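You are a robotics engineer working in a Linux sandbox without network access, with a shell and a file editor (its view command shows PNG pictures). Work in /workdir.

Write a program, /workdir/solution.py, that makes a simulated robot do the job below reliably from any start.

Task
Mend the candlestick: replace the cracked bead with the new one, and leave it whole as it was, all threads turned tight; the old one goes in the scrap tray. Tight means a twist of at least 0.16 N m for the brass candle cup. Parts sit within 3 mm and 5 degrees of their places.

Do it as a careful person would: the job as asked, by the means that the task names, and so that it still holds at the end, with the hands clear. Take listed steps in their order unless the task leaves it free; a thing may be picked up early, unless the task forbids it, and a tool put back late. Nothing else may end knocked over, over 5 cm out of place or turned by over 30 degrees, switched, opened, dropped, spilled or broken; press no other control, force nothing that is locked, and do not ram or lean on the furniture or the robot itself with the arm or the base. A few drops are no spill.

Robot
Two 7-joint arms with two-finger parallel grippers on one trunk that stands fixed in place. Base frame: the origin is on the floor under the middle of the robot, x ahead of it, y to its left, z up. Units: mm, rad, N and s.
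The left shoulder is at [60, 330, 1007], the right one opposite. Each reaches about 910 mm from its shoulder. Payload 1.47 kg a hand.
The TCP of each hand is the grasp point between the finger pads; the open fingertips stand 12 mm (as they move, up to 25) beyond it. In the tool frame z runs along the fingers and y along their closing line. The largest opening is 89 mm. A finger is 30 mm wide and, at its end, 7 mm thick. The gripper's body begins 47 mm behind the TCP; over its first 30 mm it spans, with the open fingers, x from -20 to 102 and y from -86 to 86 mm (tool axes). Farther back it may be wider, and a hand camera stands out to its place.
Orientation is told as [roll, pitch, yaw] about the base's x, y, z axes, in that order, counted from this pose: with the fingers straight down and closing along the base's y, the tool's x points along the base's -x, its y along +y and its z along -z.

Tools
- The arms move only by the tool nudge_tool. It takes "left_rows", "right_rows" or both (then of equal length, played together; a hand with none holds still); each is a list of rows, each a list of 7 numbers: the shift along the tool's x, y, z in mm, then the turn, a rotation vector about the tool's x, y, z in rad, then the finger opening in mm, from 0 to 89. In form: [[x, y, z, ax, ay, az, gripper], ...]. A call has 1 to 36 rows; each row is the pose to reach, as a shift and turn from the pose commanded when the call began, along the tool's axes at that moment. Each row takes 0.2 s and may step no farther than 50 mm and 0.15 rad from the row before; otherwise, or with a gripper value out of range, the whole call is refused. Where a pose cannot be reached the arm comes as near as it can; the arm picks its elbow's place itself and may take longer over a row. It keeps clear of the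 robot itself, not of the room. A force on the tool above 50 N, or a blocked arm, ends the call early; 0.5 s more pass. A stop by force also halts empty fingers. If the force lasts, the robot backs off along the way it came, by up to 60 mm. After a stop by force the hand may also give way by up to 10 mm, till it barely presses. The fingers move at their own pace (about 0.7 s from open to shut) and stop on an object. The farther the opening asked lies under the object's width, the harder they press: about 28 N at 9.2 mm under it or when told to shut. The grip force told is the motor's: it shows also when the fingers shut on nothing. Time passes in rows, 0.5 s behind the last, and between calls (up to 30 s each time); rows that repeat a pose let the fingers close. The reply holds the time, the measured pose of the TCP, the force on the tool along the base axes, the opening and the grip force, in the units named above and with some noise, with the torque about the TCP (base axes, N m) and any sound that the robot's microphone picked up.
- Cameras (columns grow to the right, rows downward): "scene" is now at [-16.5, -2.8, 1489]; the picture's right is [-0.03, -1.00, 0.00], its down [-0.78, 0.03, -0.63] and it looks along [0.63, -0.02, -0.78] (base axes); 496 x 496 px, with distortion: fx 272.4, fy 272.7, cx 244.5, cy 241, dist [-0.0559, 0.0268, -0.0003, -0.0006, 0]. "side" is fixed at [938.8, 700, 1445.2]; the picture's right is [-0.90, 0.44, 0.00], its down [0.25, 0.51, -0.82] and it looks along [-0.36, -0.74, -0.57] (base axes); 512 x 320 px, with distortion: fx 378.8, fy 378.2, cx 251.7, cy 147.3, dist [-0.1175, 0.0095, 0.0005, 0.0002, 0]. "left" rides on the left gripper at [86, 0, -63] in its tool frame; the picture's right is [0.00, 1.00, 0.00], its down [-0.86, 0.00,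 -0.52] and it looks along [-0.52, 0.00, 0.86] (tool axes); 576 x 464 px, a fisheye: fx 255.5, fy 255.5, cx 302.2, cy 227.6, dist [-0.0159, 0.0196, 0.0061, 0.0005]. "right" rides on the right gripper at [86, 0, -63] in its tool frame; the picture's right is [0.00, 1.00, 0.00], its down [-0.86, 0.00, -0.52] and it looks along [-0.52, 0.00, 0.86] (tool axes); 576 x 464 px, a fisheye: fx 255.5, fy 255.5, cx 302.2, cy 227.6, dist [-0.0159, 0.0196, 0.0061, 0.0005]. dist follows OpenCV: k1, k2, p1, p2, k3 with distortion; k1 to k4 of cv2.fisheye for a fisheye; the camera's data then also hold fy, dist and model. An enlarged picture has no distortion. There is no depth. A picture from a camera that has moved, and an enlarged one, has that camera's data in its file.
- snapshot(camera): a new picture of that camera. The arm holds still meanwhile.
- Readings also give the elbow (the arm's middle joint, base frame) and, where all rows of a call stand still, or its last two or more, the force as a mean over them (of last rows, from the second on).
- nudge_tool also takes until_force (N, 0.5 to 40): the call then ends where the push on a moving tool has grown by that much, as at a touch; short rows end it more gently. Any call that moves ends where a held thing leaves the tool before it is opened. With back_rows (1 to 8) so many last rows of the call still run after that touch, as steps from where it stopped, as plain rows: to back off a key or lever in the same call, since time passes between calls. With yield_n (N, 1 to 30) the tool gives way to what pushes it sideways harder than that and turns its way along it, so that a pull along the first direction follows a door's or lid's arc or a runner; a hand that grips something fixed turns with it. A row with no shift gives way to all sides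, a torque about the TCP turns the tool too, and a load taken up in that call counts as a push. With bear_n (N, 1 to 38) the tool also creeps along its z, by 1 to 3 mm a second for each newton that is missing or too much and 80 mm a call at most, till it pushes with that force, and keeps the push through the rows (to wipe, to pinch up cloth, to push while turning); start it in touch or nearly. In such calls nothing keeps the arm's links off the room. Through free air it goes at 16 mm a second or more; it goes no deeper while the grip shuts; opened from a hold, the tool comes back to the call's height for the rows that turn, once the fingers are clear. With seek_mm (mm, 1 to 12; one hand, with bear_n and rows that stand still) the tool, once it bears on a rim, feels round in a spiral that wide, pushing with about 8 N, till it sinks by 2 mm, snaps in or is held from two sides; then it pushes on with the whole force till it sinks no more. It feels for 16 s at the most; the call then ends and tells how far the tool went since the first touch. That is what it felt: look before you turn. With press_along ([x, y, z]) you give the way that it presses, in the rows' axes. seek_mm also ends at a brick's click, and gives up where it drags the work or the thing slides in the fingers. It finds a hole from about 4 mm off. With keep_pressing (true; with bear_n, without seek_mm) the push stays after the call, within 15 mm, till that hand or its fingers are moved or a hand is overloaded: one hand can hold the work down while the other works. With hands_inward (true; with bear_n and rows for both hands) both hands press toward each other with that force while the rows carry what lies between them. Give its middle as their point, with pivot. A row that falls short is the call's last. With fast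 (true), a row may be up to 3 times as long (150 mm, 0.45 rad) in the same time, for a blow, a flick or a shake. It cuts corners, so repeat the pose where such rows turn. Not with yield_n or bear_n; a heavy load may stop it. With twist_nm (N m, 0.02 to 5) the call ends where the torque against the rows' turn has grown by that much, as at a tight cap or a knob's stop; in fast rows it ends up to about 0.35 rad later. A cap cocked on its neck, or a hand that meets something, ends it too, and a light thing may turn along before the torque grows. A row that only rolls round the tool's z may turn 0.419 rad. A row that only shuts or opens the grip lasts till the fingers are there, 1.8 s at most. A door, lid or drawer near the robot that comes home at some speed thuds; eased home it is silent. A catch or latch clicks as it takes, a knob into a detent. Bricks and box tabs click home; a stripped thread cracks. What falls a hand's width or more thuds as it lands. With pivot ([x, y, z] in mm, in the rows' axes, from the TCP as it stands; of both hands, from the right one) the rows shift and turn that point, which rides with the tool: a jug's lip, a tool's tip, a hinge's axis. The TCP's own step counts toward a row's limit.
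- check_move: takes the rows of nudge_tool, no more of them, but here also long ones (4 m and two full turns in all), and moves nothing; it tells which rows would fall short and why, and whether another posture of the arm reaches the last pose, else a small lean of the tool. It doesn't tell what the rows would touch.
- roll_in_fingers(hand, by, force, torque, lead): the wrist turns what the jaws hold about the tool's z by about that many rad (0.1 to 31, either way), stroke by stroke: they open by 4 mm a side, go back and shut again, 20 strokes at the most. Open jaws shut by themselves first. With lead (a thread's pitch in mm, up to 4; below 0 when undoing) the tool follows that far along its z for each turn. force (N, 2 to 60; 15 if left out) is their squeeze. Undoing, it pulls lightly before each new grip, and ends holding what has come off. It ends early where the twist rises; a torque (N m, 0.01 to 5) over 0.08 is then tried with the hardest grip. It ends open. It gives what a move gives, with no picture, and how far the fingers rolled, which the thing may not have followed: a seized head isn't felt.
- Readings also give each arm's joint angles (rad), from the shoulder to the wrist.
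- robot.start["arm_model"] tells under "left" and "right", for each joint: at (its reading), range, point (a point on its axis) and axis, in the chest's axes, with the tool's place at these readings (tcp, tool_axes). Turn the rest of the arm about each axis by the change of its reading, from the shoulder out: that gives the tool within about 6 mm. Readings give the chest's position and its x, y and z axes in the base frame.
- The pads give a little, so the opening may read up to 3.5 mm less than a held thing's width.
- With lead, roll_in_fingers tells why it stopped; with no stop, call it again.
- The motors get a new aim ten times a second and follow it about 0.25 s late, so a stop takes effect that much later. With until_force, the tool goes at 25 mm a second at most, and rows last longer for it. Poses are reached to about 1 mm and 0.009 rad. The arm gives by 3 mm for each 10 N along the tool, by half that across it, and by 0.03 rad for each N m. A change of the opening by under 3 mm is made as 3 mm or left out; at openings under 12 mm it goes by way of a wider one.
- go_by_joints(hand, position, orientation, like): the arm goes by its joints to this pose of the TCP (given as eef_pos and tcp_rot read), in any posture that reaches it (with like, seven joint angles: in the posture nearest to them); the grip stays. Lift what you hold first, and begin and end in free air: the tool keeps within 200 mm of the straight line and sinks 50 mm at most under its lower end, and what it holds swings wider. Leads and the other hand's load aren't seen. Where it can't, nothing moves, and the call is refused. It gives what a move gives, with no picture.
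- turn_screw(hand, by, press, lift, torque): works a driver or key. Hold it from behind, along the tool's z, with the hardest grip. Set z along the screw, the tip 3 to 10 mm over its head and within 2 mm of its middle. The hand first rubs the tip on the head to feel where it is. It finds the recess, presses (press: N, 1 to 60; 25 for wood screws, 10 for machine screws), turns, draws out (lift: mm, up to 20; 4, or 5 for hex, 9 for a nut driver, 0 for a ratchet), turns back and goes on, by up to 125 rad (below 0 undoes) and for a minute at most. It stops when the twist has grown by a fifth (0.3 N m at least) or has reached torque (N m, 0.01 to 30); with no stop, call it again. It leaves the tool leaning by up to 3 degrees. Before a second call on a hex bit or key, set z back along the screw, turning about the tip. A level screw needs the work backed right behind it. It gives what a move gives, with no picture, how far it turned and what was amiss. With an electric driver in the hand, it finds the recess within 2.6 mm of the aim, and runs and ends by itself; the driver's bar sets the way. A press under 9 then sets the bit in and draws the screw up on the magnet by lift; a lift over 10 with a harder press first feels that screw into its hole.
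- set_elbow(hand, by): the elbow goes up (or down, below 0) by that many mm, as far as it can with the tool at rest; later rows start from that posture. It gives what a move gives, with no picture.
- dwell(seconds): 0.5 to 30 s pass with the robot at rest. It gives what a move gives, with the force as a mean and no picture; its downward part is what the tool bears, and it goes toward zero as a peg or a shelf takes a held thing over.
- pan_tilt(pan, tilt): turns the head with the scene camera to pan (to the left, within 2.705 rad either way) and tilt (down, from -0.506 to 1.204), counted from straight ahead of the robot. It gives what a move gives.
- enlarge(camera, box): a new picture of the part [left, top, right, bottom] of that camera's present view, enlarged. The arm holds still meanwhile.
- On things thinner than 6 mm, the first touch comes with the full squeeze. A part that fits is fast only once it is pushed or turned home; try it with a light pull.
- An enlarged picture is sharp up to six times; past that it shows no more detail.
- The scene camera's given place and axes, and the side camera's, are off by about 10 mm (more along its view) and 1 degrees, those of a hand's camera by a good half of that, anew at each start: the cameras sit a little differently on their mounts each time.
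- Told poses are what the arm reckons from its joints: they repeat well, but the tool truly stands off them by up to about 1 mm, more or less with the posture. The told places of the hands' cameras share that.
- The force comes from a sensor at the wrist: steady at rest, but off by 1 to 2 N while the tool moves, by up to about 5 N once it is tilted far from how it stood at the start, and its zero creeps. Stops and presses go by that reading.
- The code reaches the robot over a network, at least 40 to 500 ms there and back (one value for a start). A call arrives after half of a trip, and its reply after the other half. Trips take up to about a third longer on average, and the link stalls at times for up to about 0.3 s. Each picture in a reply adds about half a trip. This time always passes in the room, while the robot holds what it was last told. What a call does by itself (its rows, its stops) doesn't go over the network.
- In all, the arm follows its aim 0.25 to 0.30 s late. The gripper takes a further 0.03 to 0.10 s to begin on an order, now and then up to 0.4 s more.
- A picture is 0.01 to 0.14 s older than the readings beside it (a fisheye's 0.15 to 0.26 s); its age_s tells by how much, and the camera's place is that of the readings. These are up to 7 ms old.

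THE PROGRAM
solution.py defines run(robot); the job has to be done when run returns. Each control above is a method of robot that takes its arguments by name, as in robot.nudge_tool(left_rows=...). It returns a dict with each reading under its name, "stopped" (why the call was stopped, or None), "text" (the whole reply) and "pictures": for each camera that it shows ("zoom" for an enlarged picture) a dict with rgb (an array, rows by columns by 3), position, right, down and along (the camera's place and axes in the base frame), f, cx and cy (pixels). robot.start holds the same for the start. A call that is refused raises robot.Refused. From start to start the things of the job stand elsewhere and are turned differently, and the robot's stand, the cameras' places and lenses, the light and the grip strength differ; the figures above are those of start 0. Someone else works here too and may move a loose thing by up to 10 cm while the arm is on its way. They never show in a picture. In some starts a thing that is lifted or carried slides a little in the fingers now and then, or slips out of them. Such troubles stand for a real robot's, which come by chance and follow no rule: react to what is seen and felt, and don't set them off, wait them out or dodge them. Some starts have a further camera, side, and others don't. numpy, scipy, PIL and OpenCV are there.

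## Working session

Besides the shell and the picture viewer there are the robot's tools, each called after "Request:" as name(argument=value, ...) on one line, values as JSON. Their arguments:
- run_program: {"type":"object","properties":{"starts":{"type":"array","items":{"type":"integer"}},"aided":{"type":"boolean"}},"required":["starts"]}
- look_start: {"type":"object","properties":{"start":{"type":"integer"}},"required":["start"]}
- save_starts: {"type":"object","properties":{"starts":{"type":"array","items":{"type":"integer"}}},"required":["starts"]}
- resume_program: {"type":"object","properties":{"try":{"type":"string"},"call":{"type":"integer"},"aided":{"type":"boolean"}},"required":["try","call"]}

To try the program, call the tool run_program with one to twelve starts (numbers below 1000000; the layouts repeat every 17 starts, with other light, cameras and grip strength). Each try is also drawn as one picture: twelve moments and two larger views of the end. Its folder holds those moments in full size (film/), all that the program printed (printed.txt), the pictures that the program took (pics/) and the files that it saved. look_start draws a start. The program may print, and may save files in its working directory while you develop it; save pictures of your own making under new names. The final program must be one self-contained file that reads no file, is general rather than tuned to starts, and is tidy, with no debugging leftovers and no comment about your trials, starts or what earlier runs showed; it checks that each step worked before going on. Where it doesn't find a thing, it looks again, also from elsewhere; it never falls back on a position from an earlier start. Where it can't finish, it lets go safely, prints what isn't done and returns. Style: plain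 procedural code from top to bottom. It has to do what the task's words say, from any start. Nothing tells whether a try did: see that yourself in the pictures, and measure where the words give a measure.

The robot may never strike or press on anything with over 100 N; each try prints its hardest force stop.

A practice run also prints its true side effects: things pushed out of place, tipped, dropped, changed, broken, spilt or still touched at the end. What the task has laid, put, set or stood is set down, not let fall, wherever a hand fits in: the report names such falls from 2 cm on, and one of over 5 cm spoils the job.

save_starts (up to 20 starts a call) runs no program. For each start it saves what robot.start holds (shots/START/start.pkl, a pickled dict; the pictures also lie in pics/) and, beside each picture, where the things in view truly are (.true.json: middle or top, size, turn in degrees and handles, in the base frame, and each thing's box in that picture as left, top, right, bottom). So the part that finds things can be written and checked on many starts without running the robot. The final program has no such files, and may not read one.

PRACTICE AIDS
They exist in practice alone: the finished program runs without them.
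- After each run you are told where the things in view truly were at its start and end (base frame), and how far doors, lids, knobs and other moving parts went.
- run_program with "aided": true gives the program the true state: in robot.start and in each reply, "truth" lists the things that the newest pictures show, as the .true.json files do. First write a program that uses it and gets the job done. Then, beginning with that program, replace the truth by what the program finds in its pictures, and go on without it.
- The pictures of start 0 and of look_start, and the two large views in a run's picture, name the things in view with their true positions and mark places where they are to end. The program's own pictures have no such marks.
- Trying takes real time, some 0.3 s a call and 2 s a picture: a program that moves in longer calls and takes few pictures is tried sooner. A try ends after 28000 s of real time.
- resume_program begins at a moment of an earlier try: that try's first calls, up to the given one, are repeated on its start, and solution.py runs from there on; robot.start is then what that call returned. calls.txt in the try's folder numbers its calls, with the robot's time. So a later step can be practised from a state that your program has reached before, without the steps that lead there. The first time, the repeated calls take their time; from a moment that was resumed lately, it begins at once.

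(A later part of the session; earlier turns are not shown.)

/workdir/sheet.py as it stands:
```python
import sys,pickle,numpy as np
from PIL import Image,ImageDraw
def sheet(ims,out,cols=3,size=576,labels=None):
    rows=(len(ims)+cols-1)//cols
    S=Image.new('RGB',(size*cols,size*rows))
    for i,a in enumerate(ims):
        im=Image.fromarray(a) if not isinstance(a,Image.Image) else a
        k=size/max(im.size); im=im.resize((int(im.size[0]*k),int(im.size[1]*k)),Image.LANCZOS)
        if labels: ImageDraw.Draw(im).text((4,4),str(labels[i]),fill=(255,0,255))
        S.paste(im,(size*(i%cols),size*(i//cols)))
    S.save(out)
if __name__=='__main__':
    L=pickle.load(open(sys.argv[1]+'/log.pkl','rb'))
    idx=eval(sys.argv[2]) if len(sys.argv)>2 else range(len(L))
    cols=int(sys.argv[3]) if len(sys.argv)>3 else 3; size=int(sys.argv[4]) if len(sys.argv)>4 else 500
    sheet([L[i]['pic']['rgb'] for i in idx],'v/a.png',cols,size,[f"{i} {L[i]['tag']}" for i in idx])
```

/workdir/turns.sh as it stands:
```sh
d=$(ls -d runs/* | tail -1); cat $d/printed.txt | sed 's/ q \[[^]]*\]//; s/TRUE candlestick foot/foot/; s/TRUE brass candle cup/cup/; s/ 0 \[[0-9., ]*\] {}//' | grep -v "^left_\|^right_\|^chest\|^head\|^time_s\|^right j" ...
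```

Request:
resume_program(try="011_start0", call=285, aided=true)

```text
start 0: the program ran to its end; ended at 674 s after 74 calls; force stops 0; side effects: cs foot is still touched; cs cup is still touched; picture: runs/015_start0/film.png
truly, at the start (base frame, mm): candlestick foot middle [513.0, 20.0, 825.0], turned 160.0 degrees; blue glass bead middle [513.0, 20.0, 783.0], turned 160.0 degrees; brass spacer middle [513.0, 20.0, 804.0], turned 160.0 degrees; green glass bead middle [513.0, 20.0, 824.0], turned 160.0 degrees; new bead middle [784.0, 175.0, 759.0], turned -131.0 degrees; red glass bead middle [513.0, 20.0, 882.0], turned 160.0 degrees; brass drip pan middle [513.0, 20.0, 902.0], turned 160.0 degrees; brass candle cup middle [513.0, 20.0, 920.0], turned 160.0 degrees; cracked bead middle [513.0, 20.0, 854.0], turned 160.0 degrees; scrap tray top [590.0, -138.0, 744.0], turned -135.0 degrees
truly, at the end (base frame, mm): candlestick foot middle [510.0, 15.0, 827.0], turned 149.0 degrees; blue glass bead middle [511.0, 13.0, 784.0], turned 149.0 degrees; brass spacer middle [511.0, 14.0, 806.0], turned 149.0 degrees; green glass bead middle [511.0, 15.0, 826.0], turned 149.0 degrees; new bead middle [784.0, 175.0, 759.0], turned -131.0 degrees; red glass bead middle [510.0, 18.0, 883.0], turned 125.0 degrees; brass drip pan middle [510.0, 18.0, 904.0], turned 149.0 degrees; brass candle cup middle [510.0, 18.0, 921.0], turned -110.0 degrees; cracked bead middle [511.0, 16.0, 856.0], turned 134.0 degrees; scrap tray top [590.0, -138.0, 744.0], turned -135.0 degrees; scrap tray middle [590.0, -138.0, 754.0], turned -135.0 degrees; repair tray middle [726.0, 193.0, 746.0], turned -131.0 degrees; leaflet middle [922.0, -36.0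, 873.0], turned -134.0 degrees
 F [2.5, -4.1, 1.3] T [-0.17, -0.05, 0.26] w 28.5 g 28.6 q [0.475, 0.365, 0.209, 1.648, -0.091, 1.133, 0.452]   []
      TRUE candlestick foot [510.0, 13.0, 826.0] 149.0 1 [740.0, 912.0] {}
      TRUE brass candle cup [509.0, 14.0, 920.0] -106.0 1 [901.0, 940.0] {}
turn t 662.4 [516.2, 15.7, 942.4] [0.005, 0.009, -2.991] F [2.4, -4.1, 1.2] T [-0.28, -0.04, 0.19] w 28.5 g 27.9 q [0.487, 0.365, 0.195, 1.648, -0.086, 1.133, 0.557]   []
      TRUE candlestick foot [510.0, 13.0, 826.0] 149.0 1 [740.0, 912.0] {}
      TRUE brass candle cup [509.0, 15.0, 920.0] -107.0 1 [901.0, 940.0] {}
turn t 664.2 [516.2, 15.6, 942.3] [0.009, 0.003, -3.098] F [1.6, -4.9, 2.2] T [-0.36, 0.02, 0.09] w 27.9 g 27.8 q [0.499, 0.37, 0.182, 1.637, -0.08, 1.145, 0.658]   []
      TRUE candlestick foot [510.0, 14.0, 826.0] 149.0 1 [740.0, 913.0] {}
      TRUE brass candle cup [509.0, 15.0, 921.0] -106.0 1 [901.0, 940.0] {}
turn t 666.0 [515.7, 15.6, 942.6] [0.009, 0.005, 3.096] F [0.8, -5.6, 1.9] T [-0.26, 0.06, 0.32] w 27.6 g 27.5 q [0.51, 0.368, 0.169, 1.639, -0.077, 1.143, 0.745]   []
      TRUE candlestick foot [510.0, 14.0, 826.0] 149.0 1 [739.0, 913.0] {}
      TRUE brass candle cup [509.0, 16.0, 921.0] -107.0 1 [901.0, 940.0] {}
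turn t 667.8 [515.3, 16.0, 942.8] [0.012, 0.007, 2.997] F [0.4, -5.2, 2.2] T [-0.4, 0.05, 0.41] w 27.9 g 28.2 q [0.524, 0.368, 0.155, 1.635, -0.075, 1.147, 0.845]   []
      TRUE candlestick foot [510.0, 14.0, 826.0] 149.0 2 [739.0, 913.0] {}
      TRUE brass candle cup [509.0, 17.0, 921.0] -110.0 2 [901.0, 940.0] {}
turn t 669.5 [515.0, 15.2, 942.3] [0.01, 0.009, 2.897] F [0.6, -5.3, 2.2] T [-0.29, 0.03, 0.33] w 28.5 g 27.5 q [0.534, 0.365, 0.141, 1.642, -0.07, 1.141, 0.941]   []
      TRUE candlestick foot [510.0, 14.0, 826.0] 149.0 1 [739.0, 913.0] {}
      TRUE brass candle cup [509.0, 16.0, 921.0] -111.0 1 [901.0, 940.0] {}
turn t 671.4 [515.2, 15.2, 942.2] [0.009, 0.0, 2.793] F [-0.6, -6.4, 2.2] T [-0.39, 0.13, 0.27] w 28.8 g 27.7 q [0.541, 0.368, 0.129, 1.635, -0.056, 1.148, 1.035]   []
      TRUE candlestick foot [510.0, 14.0, 826.0] 149.0 2 [739.0, 914.0] {}
      TRUE brass candle cup [509.0, 17.0, 921.0] -111.0 2 [901.0, 940.0] {}
turn t 673.2 [515.2, 15.4, 942.1] [0.012, 0.002, 2.69] F [-1.4, -6.5, 3.0] T [-0.35, 0.13, 0.2] w 28.5 g 28.3 q [0.553, 0.372, 0.115, 1.63, -0.052, 1.154, 1.136]   []
      TRUE candlestick foot [510.0, 15.0, 827.0] 149.0 2 [739.0, 914.0] {}
      TRUE brass candle cup [510.0, 18.0, 921.0] -110.0 2 [901.0, 941.0] {}
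```

```bash
cd /workdir; sh turns.sh; python3 sheet.py $(ls -d runs/* | tail -1) "[0,1]" 2 700
```

```text
hello t 597.5 [515.7, 18.9, 938.0] [0.002, -0.007, 3.061] F [0.0, 0.9, 0.0] T [-0.12, 0.01, 0.01] w 42.0 g 0.0 []
move t 602.6 [515.0, 18.6, 941.7] [0.004, -0.002, -0.594] F [0.3, 0.2, 0.3] T [-0.02, 0.05, 0.01] w 42.0 g 0.1 []
move t 604.2 [329.8, 199.1, 949.6] [-0.002, -0.801, -0.696] F [-0.1, -0.4, -0.4] T [-0.02, -0.06, 0.0] w 0.0 g 19.5 []
move t 607.7 [330.0, 201.4, 900.4] [-0.698, 0.004, 0.97] F [0.1, -0.1, -0.4] T [-0.01, -0.03, -0.02] w 0.0 g 19.0 []
move t 609.8 [442.8, 67.9, 828.7] [-0.7, -0.002, 0.972] F [0.1, -0.2, -0.6] T [-0.01, -0.05, -0.01] w 0.0 g 19.2 []
move t 612.9 [474.8, 46.7, 785.6] [-0.702, -0.004, 0.972] F [0.0, -0.2, -0.4] T [-0.01, -0.05, -0.01] w 0.0 g 19.2 []
move t 615.5 [474.1, 47.0, 772.0] [-0.704, -0.004, 0.97] F [-0.2, 0.4, -0.1] T [0.01, -0.04, 0.0] w 0.0 g 18.6 STOP stopped in row 10 (left hand): the force on the tool change
hold t 617.9 [474.0, 46.8, 771.8] [-0.712, -0.002, 0.969] F [-5.6, 4.0, 15.3] T [0.0, -0.14, -0.01] w 0.0 g 18.7 [] | foot [515.0, 19.0, 825.0] 161.0 | cup [515.0, 19.0, 920.0] -49.0 | foot [515.0, 19.0, 825.0] 161.0 | cup [515.0, 19.0, 920.0] -49.0
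grip t 619.7 [514.6, 18.8, 942.1] [0.003, -0.002, -0.595] F [-1.8, -0.2, 0.2] T [-0.16, 0.1, 0.04] w 27.6 g 28.0 []
turn t 621.2 [514.5, 18.9, 942.1] [0.002, -0.002, -0.686] F [1.1, 0.4, -0.2] T [-0.07, 0.02, 0.26] w 27.6 g 28.3 [] | foot [515.0, 19.0, 825.0] 160.0 | cup [515.0, 19.0, 920.0] -53.0
turn t 623.0 [514.3, 18.7, 942.0] [0.002, -0.002, -0.784] F [-2.2, -0.7, 0.0] T [-0.03, 0.01, 0.25] w 27.6 g 27.8 [] | foot [515.0, 19.0, 825.0] 160.0 | cup [515.0, 19.0, 920.0] -59.0
turn t 624.8 [514.4, 18.6, 942.0] [0.0, -0.002, -0.883] F [0.3, 0.3, -0.1] T [-0.09, 0.0, 0.31] w 27.6 g 27.8 [] | foot [515.0, 18.0, 825.0] 160.0 | cup [515.0, 18.0, 920.0] -64.0
turn t 626.5 [514.3, 18.2, 942.0] [0.0, -0.003, -0.981] F [-1.9, -0.6, -0.4] T [-0.08, 0.03, 0.34] w 27.6 g 27.5 [] | foot [515.0, 18.0, 825.0] 159.0 | cup [515.0, 18.0, 920.0] -70.0
turn t 628.3 [514.4, 18.2, 942.0] [-0.002, -0.002, -1.082] F [-3.1, -2.3, -0.1] T [-0.12, 0.04, 0.37] w 27.6 g 28.0 [] | foot [515.0, 18.0, 825.0] 159.0 | cup [515.0, 18.0, 920.0] -75.0
turn t 630.1 [514.4, 18.2, 942.0] [-0.002, -0.003, -1.182] F [-3.1, -2.1, 0.0] T [-0.09, 0.07, 0.38] w 27.9 g 28.2 [] | foot [515.0, 18.0, 825.0] 159.0 | cup [515.0, 18.0, 920.0] -80.0
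turn t 631.9 [514.2, 18.5, 941.9] [-0.003, -0.002, -1.281] F [-2.4, -1.5, -0.1] T [-0.11, 0.03, 0.28] w 28.5 g 27.3 [] | foot [515.0, 18.0, 825.0] 158.0 | cup [515.0, 18.0, 920.0] -82.0
turn t 633.6 [514.4, 18.2, 941.9] [-0.002, 0.0, -1.39] F [-2.3, -1.2, -0.2] T [0.0, 0.11, 0.26] w 28.5 g 28.2 [] | foot [515.0, 18.0, 825.0] 158.0 | cup [515.0, 18.0, 920.0] -83.0
turn t 635.4 [514.4, 18.7, 941.9] [-0.002, -0.002, -1.489] F [-1.6, 0.4, -0.3] T [-0.08, 0.13, 0.18] w 28.5 g 27.8 [] | foot [515.0, 18.0, 825.0] 158.0 | cup [515.0, 18.0, 920.0] -83.0
turn t 637.2 [514.6, 18.0, 941.9] [0.002, 0.003, -1.592] F [0.2, -0.8, -0.2] T [-0.05, 0.1, 0.1] w 28.5 g 28.2 [] | foot [515.0, 18.0, 825.0] 158.0 | cup [515.0, 18.0, 920.0] -83.0
turn t 639.1 [514.4, 19.1, 942.1] [0.002, 0.004, -1.688] F [1.9, 0.9, 0.1] T [-0.01, 0.07, 0.15] w 27.6 g 28.2 [] | foot [515.0, 18.0, 825.0] 158.0 | cup [515.0, 18.0, 920.0] -83.0
turn t 640.9 [514.6, 18.2, 941.9] [0.0, 0.004, -1.785] F [-1.0, -1.5, 0.2] T [-0.01, 0.02, 0.28] w 27.6 g 27.5 [] | foot [514.0, 16.0, 825.0] 157.0 | cup [514.0, 16.0, 920.0] -86.0
turn t 642.7 [514.5, 17.7, 941.9] [0.0, 0.0, -1.885] F [0.5, -0.9, -0.2] T [-0.09, 0.09, 0.39] w 27.6 g 27.6 [] | foot [514.0, 16.0, 825.0] 155.0 | cup [514.0, 16.0, 920.0] -91.0
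turn t 644.5 [514.7, 18.1, 941.9] [-0.002, 0.0, -1.986] F [-1.5, -3.1, 0.4] T [-0.09, 0.01, 0.34] w 27.9 g 28.2 [] | foot [513.0, 16.0, 825.0] 155.0 | cup [513.0, 16.0, 920.0] -94.0
turn t 646.2 [515.1, 18.3, 941.8] [0.0, -0.002, -2.086] F [1.5, -0.3, -0.4] T [-0.04, -0.03, 0.3] w 28.5 g 27.7 [] | foot [513.0, 15.0, 825.0] 154.0 | cup [513.0, 15.0, 920.0] -95.0
turn t 648.0 [515.3, 18.2, 941.9] [0.002, 0.0, -2.187] F [2.2, -0.4, 0.0] T [-0.01, 0.07, 0.24] w 28.5 g 27.2 [] | foot [513.0, 15.0, 825.0] 154.0 | cup [513.0, 15.0, 920.0] -96.0
turn t 649.7 [515.4, 18.3, 942.0] [0.004, 0.0, -2.292] F [2.3, -0.5, 0.0] T [-0.05, 0.05, 0.17] w 28.5 g 27.5 [] | foot [513.0, 15.0, 825.0] 154.0 | cup [513.0, 15.0, 920.0] -96.0
turn t 651.5 [515.6, 17.9, 942.1] [0.002, 0.008, -2.395] F [3.0, -1.8, -0.1] T [-0.11, -0.03, 0.06] w 27.9 g 27.8 [] | foot [513.0, 15.0, 825.0] 153.0 | cup [513.0, 15.0, 920.0] -96.0
turn t 653.4 [515.7, 17.3, 942.1] [0.003, 0.005, -2.487] F [3.0, -1.4, -0.2] T [-0.11, 0.04, 0.2] w 27.6 g 28.0 [] | foot [512.0, 14.0, 825.0] 152.0 | cup [512.0, 14.0, 920.0] -98.0
turn t 655.2 [515.5, 16.3, 942.0] [0.003, 0.002, -2.581] F [0.1, -4.5, 1.9] T [-0.25, 0.02, 0.36] w 27.6 g 27.9 [] | foot [511.0, 13.0, 825.0] 150.0 | cup [511.0, 13.0, 920.0] -101.0
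turn t 657.0 [515.7, 15.9, 942.0] [0.005, 0.005, -2.686] F [1.2, -4.2, 1.4] T [-0.19, 0.08, 0.34] w 27.9 g 27.2 [] | foot [511.0, 13.0, 825.0] 149.0 | cup [511.0, 13.0, 920.0] -105.0
turn t 658.8 [516.3, 16.1, 942.4] [0.006, 0.007, -2.787] F [1.8, -4.0, 1.5] T [-0.26, 0.0, 0.27] w 28.5 g 27.6 [] | foot [511.0, 13.0, 826.0] 149.0 1 [740.0, 911.0] {} | cup [510.0, 14.0, 920.0] -106.0
turn t 660.6 [515.7, 16.0, 942.4] [0.005, 0.009, -2.885] F [2.5, -4.1, 1.3] T [-0.17, -0.05, 0.26] w 28.5 g 28.6 [] | foot [510.0, 13.0, 826.0] 149.0 1 [740.0, 912.0] {} | cup [509.0, 14.0, 920.0] -106.0 1 [901.0, 940.0] {}
turn t 662.4 [516.2, 15.7, 942.4] [0.005, 0.009, -2.991] F [2.4, -4.1, 1.2] T [-0.28, -0.04, 0.19] w 28.5 g 27.9 [] | foot [510.0, 13.0, 826.0] 149.0 1 [740.0, 912.0] {} | cup [509.0, 15.0, 920.0] -107.0 1 [901.0, 940.0] {}
turn t 664.2 [516.2, 15.6, 942.3] [0.009, 0.003, -3.098] F [1.6, -4.9, 2.2] T [-0.36, 0.02, 0.09] w 27.9 g 27.8 [] | foot [510.0, 14.0, 826.0] 149.0 1 [740.0, 913.0] {} | cup [509.0, 15.0, 921.0] -106.0 1 [901.0, 940.0] {}
turn t 666.0 [515.7, 15.6, 942.6] [0.009, 0.005, 3.096] F [0.8, -5.6, 1.9] T [-0.26, 0.06, 0.32] w 27.6 g 27.5 [] | foot [510.0, 14.0, 826.0] 149.0 1 [739.0, 913.0] {} | cup [509.0, 16.0, 921.0] -107.0 1 [901.0, 940.0] {}
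turn t 667.8 [515.3, 16.0, 942.8] [0.012, 0.007, 2.997] F [0.4, -5.2, 2.2] T [-0.4, 0.05, 0.41] w 27.9 g 28.2 [] | foot [510.0, 14.0, 826.0] 149.0 2 [739.0, 913.0] {} | cup [509.0, 17.0, 921.0] -110.0 2 [901.0, 940.0] {}
turn t 669.5 [515.0, 15.2, 942.3] [0.01, 0.009, 2.897] F [0.6, -5.3, 2.2] T [-0.29, 0.03, 0.33] w 28.5 g 27.5 [] | foot [510.0, 14.0, 826.0] 149.0 1 [739.0, 913.0] {} | cup [509.0, 16.0, 921.0] -111.0 1 [901.0, 940.0] {}
turn t 671.4 [515.2, 15.2, 942.2] [0.009, 0.0, 2.793] F [-0.6, -6.4, 2.2] T [-0.39, 0.13, 0.27] w 28.8 g 27.7 [] | foot [510.0, 14.0, 826.0] 149.0 2 [739.0, 914.0] {} | cup [509.0, 17.0, 921.0] -111.0 2 [901.0, 940.0] {}
turn t 673.2 [515.2, 15.4, 942.1] [0.012, 0.002, 2.69] F [-1.4, -6.5, 3.0] T [-0.35, 0.13, 0.2] w 28.5 g 28.3 [] | foot [510.0, 15.0, 827.0] 149.0 2 [739.0, 914.0] {} | cup [510.0, 18.0, 921.0] -110.0 2 [901.0, 941.0] {}
359 673.4 s enlarge
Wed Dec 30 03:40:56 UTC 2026
```

View /workdir/v/a.png

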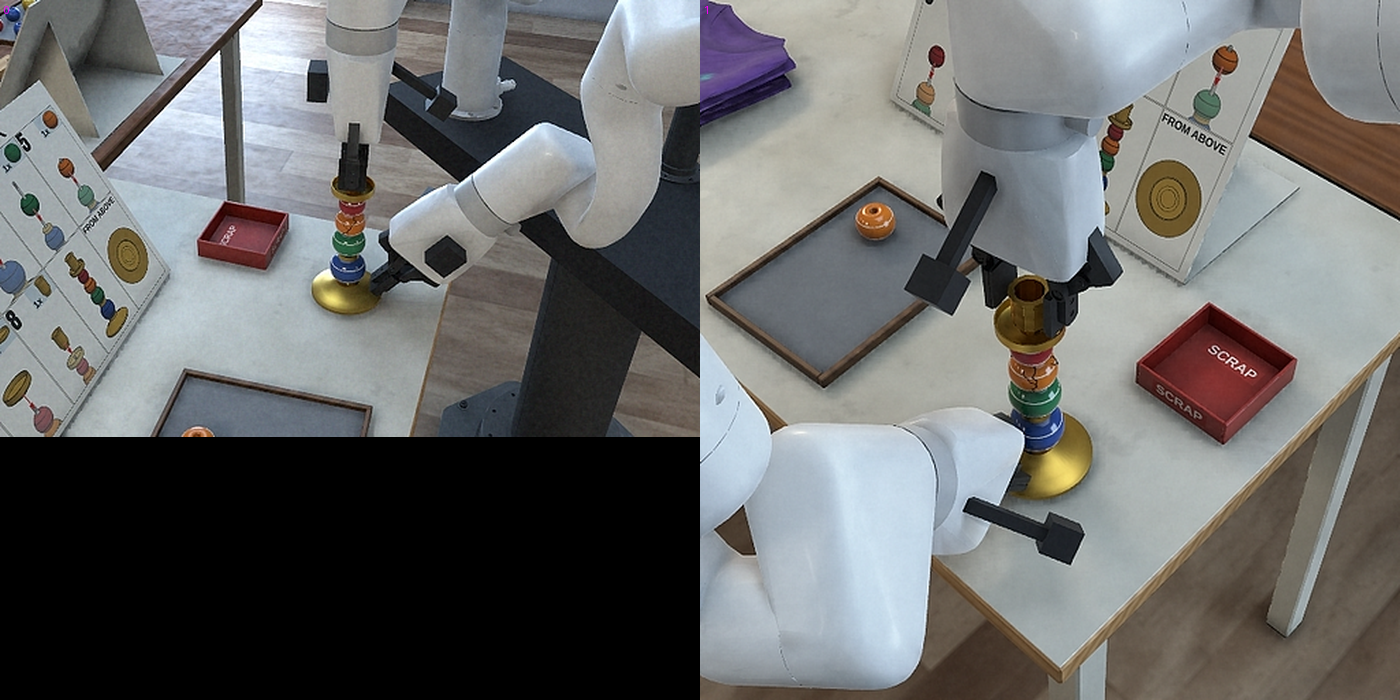

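```bash
cd /workdir; ls; cat xlib.py; cat e9.py; cat summ.py; cat sheet.py; ls runs
```

```text
e1.py
e2.py
e3.py
e4.py
e5.py
e6.py
e7.py
e8.py
e9.py
pics
runs
sheet.py
shots
solution.py
start0
summ.py
turns.sh
v
xlib.py
import numpy as np, pickle, time
from scipy.spatial.transform import Rotation as Rot
R0=np.diag([-1.,1,-1])
S={}
LOG=[]
def down(yaw,tilt=0.):
    return Rot.from_euler('z',yaw).as_matrix()@R0@Rot.from_euler('y',tilt).as_matrix()
def note(r):
    for k,v in r.items():
        if k.startswith(('left_','right_')): S[k]=v
    return r
def pose(h):
    return np.array(S[h+'_eef_pos'],float), Rot.from_euler('xyz',S[h+'_tcp_rot']).as_matrix()@R0
def show(tag,h,r):
    print(tag,'t',r.get('time_s'),r.get(h+'_eef_pos'),r.get(h+'_tcp_rot'),'F',r.get(h+'_force'),'T',r.get(h+'_wrist_torque'),'w',r.get(h+'_width'),'g',r.get(h+'_grip_force'),'q',r.get(h+'_joint angles'),'STOP' if r['stopped'] else '',r['stopped'] or '', list(r.get('pictures',{})))
    ex=[l for l in r['text'].split('\n') if not l.startswith(('left_','right_','time_s','chest','head pan','left joints','right joints'))]
    if ex: print('    ',ex)
def move(robot,h,p,R,w,step=30,astep=0.12,tag='move',hold=0,**kw):
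    p0,Rc=pose(h)
    d=Rc.T@(np.array(p,float)-p0); a=Rot.from_matrix(Rc.T@R).as_rotvec()
    n=int(max(1,np.ceil(np.linalg.norm(d)/step),np.ceil(np.linalg.norm(a)/astep)))
    rows=[[*map(float,d*i/n),*map(float,a*i/n),float(w)] for i in range(1,n+1)]
    rows+=[rows[-1]]*hold
    r=note(robot.nudge_tool(**{h+'_rows':rows},**kw)); show(tag,h,r); return r
def rel(robot,h,rows,tag='rel',**kw):
    r=note(robot.nudge_tool(**{h+'_rows':[[float(x) for x in q] for q in rows]},**kw)); show(tag,h,r); return r
def project(c,P):
    d=np.atleast_2d(P)-c['position']; x,y,z=d@c['right'],d@c['down'],d@c['along']
    if c.get('model')=='fisheye':
        r=np.hypot(x,y)+1e-9; t=np.arctan2(r,z); k=c['dist']; s=t*(1+k[0]*t**2+k[1]*t**4+k[2]*t**6+k[3]*t**8)/r
        u,v=x*s,y*s
    else:
        u,v=x/z,y/z
        if 'dist' in c:
            k=c['dist']; r2=u*u+v*v; s=1+k[0]*r2+k[1]*r2**2+k[4]*r2**3
            u,v=u*s+2*k[2]*u*v+k[3]*(r2+2*u*u), v*s+k[2]*(r2+2*v*v)+2*k[3]*u*v
    return np.stack([c['cx']+c['f']*u,c['cy']+c.get('fy',c['f'])*v],-1)
AL=np.array([-0.5179,0,0.8555]); DN=np.array([-0.8555,0,-0.5179])
def handcam(robot,h):
    c=dict(S['CAM'][h]) if 'CAM' in S else {k:v for k,v in robot.start['pictures'][h].items() if k!='rgb'}
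    p,R=pose(h); c.update(position=p+R@[86,0,-63],right=R[:,1],down=R@DN,along=R@AL); return c
def zoom(robot,h,P,rad,tag=''):
    c=handcam(robot,h); u,v=project(c,P)[0]; s=max(48,c['f']*rad/np.linalg.norm(np.array(P)-c['position']))
    box=[int(max(0,u-s)),int(max(0,v-s)),int(min(576,u+s)),int(min(464,v+s))]
    r=robot.enlarge(camera=h,box=box); z=r['pictures']['zoom']
    LOG.append(dict(tag=tag,hand=h,pic=z,S=dict(S),box=box,truth=r.get('truth'))); return z
def truth(r,name):
    for t in r.get('truth',[]):
        if t['name']==name: return t
def save():
    pickle.dump(LOG,open('log.pkl','wb'))
def tr(robot,cam='side',P=None,rad=130,names=('candlestick foot','brass candle cup'),tag=''):
    c=robot.start['pictures'][cam] if 'CAM' not in S else S['CAM'][cam]; u,v=project(c,P)[0]; s=c['f']*rad/np.linalg.norm(np.array(P)-c['position'])
    r=robot.enlarge(camera=cam,box=[int(u-s),int(v-s),int(u+s),int(v+s)])
    LOG.append(dict(tag=tag,hand=cam,pic=r['pictures']['zoom'],S=dict(S),truth=r.get('truth')))
    for t in r.get('truth',[]):
        if names is None or t['name'] in names: print('      TRUE',t['name'],t.get('centre'),t['yaw'],t.get('tilt'),t.get('foot_top_z'),{k:v for k,v in t.items() if k not in('name','centre','yaw','tilt','foot_top_z','size','box','top')})
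def fine(robot,h,p,R,w,n=4,tol=0.25):
    for i in range(n):
        q,Rc=pose(h)
        if np.linalg.norm(q-p)<tol and Rot.from_matrix(Rc.T@R).magnitude()<0.005: break
        move(robot,h,p,R,w,tag='fine')
def cams(robot,w):
    note(robot.start); S['CAM']={}
    for cam in ('side','right','scene'):
        r=robot.snapshot(camera=cam); S['CAM'][cam]={k:v for k,v in r['pictures'][cam].items() if k!='rgb'}
    rel(robot,'right',[[0,0,0,0,0,0,w]],'hello')
def run(robot):
    cams(robot,42)
    h='right'
    rod=np.array([515,18.8,911.])
    move(robot,h,[*rod[:2],941],down(-0.6),42)
    RL=down(-0.6,-0.7)@Rot.from_euler('z',-np.pi/2).as_matrix()
    u=np.array([np.cos(-0.6),np.sin(-0.6),0])
    tip=np.array([*rod[:2],752])-u*33
    p=tip-25*RL[:,2]
    move(robot,'left',[330,200,950],down(-0.7,-0.8),0)
    move(robot,'left',[330,200,900],RL,0)
    move(robot,'left',p-60*RL[:,2]+[0,0,12],RL,0)
    move(robot,'left',p+[0,0,14],RL,0,step=8,until_force=5)
    move(robot,'left',p-[0,0,8],RL,0,step=2,until_force=5)
    rel(robot,'left',[[0,0,0,0,0,0,0]]*8,'hold',bear_n=15,keep_pressing=True,press_along=[float(x) for x in RL.T@[0,0,-1]])
    tr(robot,'side',rod-[0,0,50],260)
    tr(robot,'scene',rod-[0,0,50],260)
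    rel(robot,h,[[0,0,0,0,0,0,0]],'grip')
    for i in range(30):
        r=rel(robot,h,[[0,0,0,0,0,0.025*k,0] for k in range(1,5)],'turn')
        tr(robot,'side',rod,60)
    save()
import pickle,json,glob,sys
for s in (map(int,sys.argv[1:]) if len(sys.argv)>1 else range(17)):
    d=pickle.load(open(f'shots/{s}/start.pkl','rb'))
    T={}
    for f in glob.glob(f'shots/{s}/pics/*.true.json'):
        for t in json.load(open(f))['things']: T[t['name']]=t
    print('==',s,list(d['pictures']),d['left_eef_pos'],d['right_eef_pos'],d['left_tcp_rot'],d['right_tcp_rot'],d['head pan, tilt'],d['chest position'])
    for n,t in sorted(T.items(),key=lambda a:a[1].get('foot_top_z',[0])[0]):
        print('   ',n,t.get('centre',t.get('top')),t['size'],t['yaw'],t.get('foot_top_z'),t.get('tilt'))
import sys,pickle,numpy as np
from PIL import Image,ImageDraw
def sheet(ims,out,cols=3,size=576,labels=None):
    rows=(len(ims)+cols-1)//cols
    S=Image.new('RGB',(size*cols,size*rows))
    for i,a in enumerate(ims):
        im=Image.fromarray(a) if not isinstance(a,Image.Image) else a
        k=size/max(im.size); im=im.resize((int(im.size[0]*k),int(im.size[1]*k)),Image.LANCZOS)
        if labels: ImageDraw.Draw(im).text((4,4),str(labels[i]),fill=(255,0,255))
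        S.paste(im,(size*(i%cols),size*(i//cols)))
    S.save(out)
if __name__=='__main__':
    L=pickle.load(open(sys.argv[1]+'/log.pkl','rb'))
    idx=eval(sys.argv[2]) if len(sys.argv)>2 else range(len(L))
    cols=int(sys.argv[3]) if len(sys.argv)>3 else 3; size=int(sys.argv[4]) if len(sys.argv)>4 else 500
    sheet([L[i]['pic']['rgb'] for i in idx],'v/a.png',cols,size,[f"{i} {L[i]['tag']}" for i in idx])
002_start0
003_start0
004_start0
005_start0
006_start0
007_start0
008_start0
009_start0
010_start0
011_start0
012_start0
013_start0
014_start0
015_start0
```

```bash
cd /workdir; ls shots/0 shots/0/pics; cat shots/0/pics/*scene.true.json; cat shots/0/pics/*scene.json; nproc; free -g; python3 -c "import cv2, scipy, numpy; print(cv2.__version__, scipy.__version__, numpy.__version__)"
```

```text
shots/0:
pics
start.pkl

shots/0/pics:
000_left.json
000_left.png
000_left.true.json
000_right.json
000_right.png
000_right.true.json
000_scene.json
000_scene.png
000_scene.true.json
000_side.json
000_side.png
000_side.true.json
{"time_s": 0.0, "things": [{"name": "candlestick foot", "centre": [513.0, 20.0, 825.0], "size": [92.0, 92.0, 171.0], "yaw": 160.0, "tilt": 0, "foot_top_z": [740.0, 911.0], "box": [213, 251, 241, 273]}, {"name": "blue glass bead", "centre": [513.0, 20.0, 783.0], "size": [46.0, 44.0, 34.0], "yaw": 160.0, "tilt": 0, "foot_top_z": [766.0, 800.0], "box": [220, 249, 234, 260]}, {"name": "brass spacer", "centre": [513.0, 20.0, 804.0], "size": [26.0, 25.0, 9.0], "yaw": 160.0, "tilt": 0, "foot_top_z": [800.0, 809.0]}, {"name": "green glass bead", "centre": [513.0, 20.0, 824.0], "size": [42.0, 40.0, 31.0], "yaw": 160.0, "tilt": 0, "foot_top_z": [809.0, 840.0], "box": [220, 243, 234, 253]}, {"name": "new bead", "centre": [784.0, 175.0, 759.0], "size": [38.0, 36.0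, 29.0], "yaw": -131.0, "tilt": 0, "foot_top_z": [745.0, 774.0], "box": [183, 198, 192, 208]}, {"name": "red glass bead", "centre": [513.0, 20.0, 882.0], "size": [33.0, 31.0, 26.0], "yaw": 160.0, "tilt": 0, "foot_top_z": [869.0, 895.0], "box": [221, 234, 232, 239]}, {"name": "brass drip pan", "centre": [513.0, 20.0, 902.0], "size": [52.0, 52.0, 15.0], "yaw": 160.0, "tilt": 0, "foot_top_z": [895.0, 910.0], "box": [217, 222, 234, 236]}, {"name": "brass candle cup", "centre": [513.0, 20.0, 920.0], "size": [29.0, 29.0, 38.0], "yaw": 160.0, "tilt": 0, "foot_top_z": [901.0, 939.0], "box": [220, 216, 231, 232]}, {"name": "cracked bead", "centre": [513.0, 20.0, 854.0], "size": [38.0, 36.0, 29.0], "yaw": 160.0, "tilt": 0, "foot_top_z": [840.0, 869.0], "box": [220, 236, 233, 246]}, {"name": "scrap tray", "top": [590.0, -138.0, 744.0], "size": [90.0, 90.0], "yaw": -135.0}]}{"position": [-16.5, -2.8, 1489.0], "right": [-0.0327, -0.9995, 0.0], "down": [-0.7771, 0.0254, -0.6289], "along": [0.6285, -0.0206, -0.7775], "f": 272.4, "cx": 244.5, "cy": 241.0, "fy": 272.7, "dist": [-0.0559, 0.0268, -0.0003, -0.0006, 0], "model": "radial", "age_s": 0.02}2
               total        used        free      shared  buff/cache   available
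Mem:               3           0           3           0           0           3
Swap:              0           0           0
4.12.0 1.16.1 2.3.5
```

```bash
cd /workdir; cat > mk.py <<'E'
import pickle,sys
from sheet import sheet
cam=sys.argv[1]
ims=[];lab=[]
for s in eval(sys.argv[2]):
    d=pickle.load(open(f'shots/{s}/start.pkl','rb'))
    ims.append(d['pictures'][cam]['rgb']);lab.append(s)
sheet(ims,'v/a.png',int(sys.argv[3]),int(sys.argv[4]),lab)
E
python3 mk.py scene "range(0,9)" 3 560; python3 summ.py 0 3; python3 -c "
import pickle
d=pickle.load(open('shots/0/start.pkl','rb'))
print(d.keys()); print(d['text']); print(d['arm_model'])"
```

```text
== 0 ['scene', 'right', 'left', 'side'] [408.1, 219.2, 1086.6] [352.9, -169.7, 1142.2] [0.0, -0.001, 0.0] [-0.002, 0.0, 0.0] [-0.033, 0.89] [0.0, 0.0, 1007.0]
    scrap tray [590.0, -138.0, 744.0] [90.0, 90.0] -135.0 None None
    candlestick foot [513.0, 20.0, 825.0] [92.0, 92.0, 171.0] 160.0 [740.0, 911.0] 0
    new bead [784.0, 175.0, 759.0] [38.0, 36.0, 29.0] -131.0 [745.0, 774.0] 0
    blue glass bead [513.0, 20.0, 783.0] [46.0, 44.0, 34.0] 160.0 [766.0, 800.0] 0
    brass spacer [513.0, 20.0, 804.0] [26.0, 25.0, 9.0] 160.0 [800.0, 809.0] 0
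    green glass bead [513.0, 20.0, 824.0] [42.0, 40.0, 31.0] 160.0 [809.0, 840.0] 0
    cracked bead [513.0, 20.0, 854.0] [38.0, 36.0, 29.0] 160.0 [840.0, 869.0] 0
    red glass bead [513.0, 20.0, 882.0] [33.0, 31.0, 26.0] 160.0 [869.0, 895.0] 0
    brass drip pan [513.0, 20.0, 902.0] [52.0, 52.0, 15.0] 160.0 [895.0, 910.0] 0
    brass candle cup [513.0, 20.0, 920.0] [29.0, 29.0, 38.0] 160.0 [901.0, 939.0] 0
== 3 ['scene', 'right', 'left', 'side'] [388.6, 47.9, 1097.3] [421.3, -259.4, 1098.7] [0.0, 0.0, 0.0] [0.002, 0.0, -0.002] [-0.131, 0.998] [-0.1, -0.1, 1007.0]
    candlestick foot [376.0, -156.0, 825.0] [92.0, 92.0, 171.0] -48.0 [740.0, 911.0] 0
    scrap tray [520.0, -55.0, 754.0] [100.0, 100.0, 28.0] 100.0 [740.0, 768.0] 0
    repair tray [471.0, 129.0, 746.0] [160.0, 220.0, 12.0] -78.0 [740.0, 752.0] 0
    leaflet [736.0, -46.0, 873.0] [420.0, 193.0, 265.0] -90.0 [740.0, 1005.0] 0
    new bead [520.0, 165.0, 759.0] [38.0, 36.0, 29.0] -78.0 [745.0, 774.0] 0
    blue glass bead [376.0, -156.0, 783.0] [46.0, 44.0, 34.0] -48.0 [766.0, 800.0] 0
    brass spacer [376.0, -156.0, 804.0] [26.0, 25.0, 9.0] -48.0 [800.0, 809.0] 0
    green glass bead [376.0, -156.0, 824.0] [42.0, 40.0, 31.0] -48.0 [809.0, 840.0] 0
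    cracked bead [376.0, -156.0, 854.0] [38.0, 36.0, 29.0] -48.0 [840.0, 869.0] 0
    red glass bead [376.0, -156.0, 882.0] [33.0, 31.0, 26.0] -48.0 [869.0, 895.0] 0
    brass drip pan [375.0, -156.0, 902.0] [52.0, 52.0, 15.0] -48.0 [895.0, 910.0] 0
    brass candle cup [376.0, -156.0, 920.0] [29.0, 29.0, 38.0] -48.0 [901.0, 939.0] 0
dict_keys(['stopped', 'text', 'time_s', 'left_eef_pos', 'left_tcp_rot', 'left_force', 'left_wrist_torque', 'left_width', 'left_grip_force', 'left_joint angles', 'left_elbow', 'right_eef_pos', 'right_tcp_rot', 'right_force', 'right_wrist_torque', 'right_width', 'right_grip_force', 'right_joint angles', 'right_elbow', 'chest position', 'chest axes', 'head pan, tilt', 'pictures', 'arm_model'])
time_s: 0.0
left_eef_pos: [408.1, 219.2, 1086.6]
left_tcp_rot: [0.0, -0.001, 0.0]
left_force: [0.0, 0.0, 0.0]
left_wrist_torque: [0.0, 0.0, 0.0]
left_width: 88.8
left_grip_force: 0.0
left_joint angles: [1.237, -0.539, -0.691, 2.061, -0.335, 1.515, -2.503]
left_elbow: [54.2, 450.0, 1278.9]
right_eef_pos: [352.9, -169.7, 1142.2]
right_tcp_rot: [-0.002, 0.0, 0.0]
right_force: [-0.1, 0.0, 0.1]
right_wrist_torque: [0.01, 0.0, 0.0]
right_width: 88.8
right_grip_force: 0.0
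right_joint angles: [1.058, -0.497, -0.384, 1.962, -0.182, 1.646, -2.44]
right_elbow: [29.1, -423.9, 1288.0]
chest position: [0.0, 0.0, 1007.0]
chest axes: [[1.0, 0.0, 0.0], [0.0, 1.0, 0.0], [0.0, 0.0, 1.0]]
head pan, tilt: [-0.033, 0.89]
{'left': {'at': [1.23674, -0.53913, -0.69098, 2.06141, -0.33528, 1.51407, -2.50228], 'range': [[-3.05433, 3.05433], [-2.02458, 2.05949], [-3.05433, 3.05433], [-0.05236, 3.15905], [-3.05433, 3.05433], [-1.65806, 3.10669], [-3.05433, 3.05433]], 'point': [[60.0, 330.0, 0.0], [60.0, 330.0, 0.0], [10.7, 472.1, 251.5], [53.7, 450.3, 272.2], [346.6, 264.4, 326.4], [346.6, 264.4, 326.4], [407.8, 219.1, 229.4]], 'axis': [[0.0, 0.0, -1.0], [0.9447, 0.3279, 0.0], [0.1683, -0.4849, -0.8582], [0.5487, 0.7694, -0.3271], [-0.8016, 0.5952, 0.0554], [0.5962, 0.8028, 0.0014], [-0.0018, -0.0004, 1.0]], 'slides': [False, False, False, False, False, False, False], 'tcp': [408.1, 219.1, 79.6], 'tool_axes': [[-1.0, -0.0006, -0.0018], [-0.0006, 1.0, 0.0004], [0.0018, 0.0004, -1.0]]}, 'right': {'at': [1.05697, -0.49812, -0.38432, 1.96175, -0.18221, 1.64654, -2.44032], 'range': [[-3.05433, 3.05433], [-2.02458, 2.05949], [-3.05433, 3.05433], [-0.05236, 3.15905], [-3.05433, 3.05433], [-1.65806, 3.10669], [-3.05433, 3.05433]], 'point': [[60.0, -330.0, 0.0], [60.0, -330.0, 0.0], [-8.8, -451.9, 257.4], [29.4, -424.3, 280.7], [294.8, -218.1, 382.2], [294.8, -218.1, 382.2], [352.9, -169.3, 285.2]], 'axis': [[0.0, 0.0, 1.0], [-0.8709, 0.4915, 0.0], [-0.2348, -0.416, 0.8785], [-0.6454, 0.7426, 0.1792], [0.7615, 0.6438, 0.0746], [-0.6455, 0.7637, -0.0016], [0.0002, -0.0019, -1.0]], 'slides': [False, False, False, False, False, False, False], 'tcp': [352.9, -169.5, 135.4], 'tool_axes': [[-1.0, -0.0004, -0.0002], [-0.0004, 1.0, -0.0019], [0.0002, -0.0019, -1.0]]}}
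```

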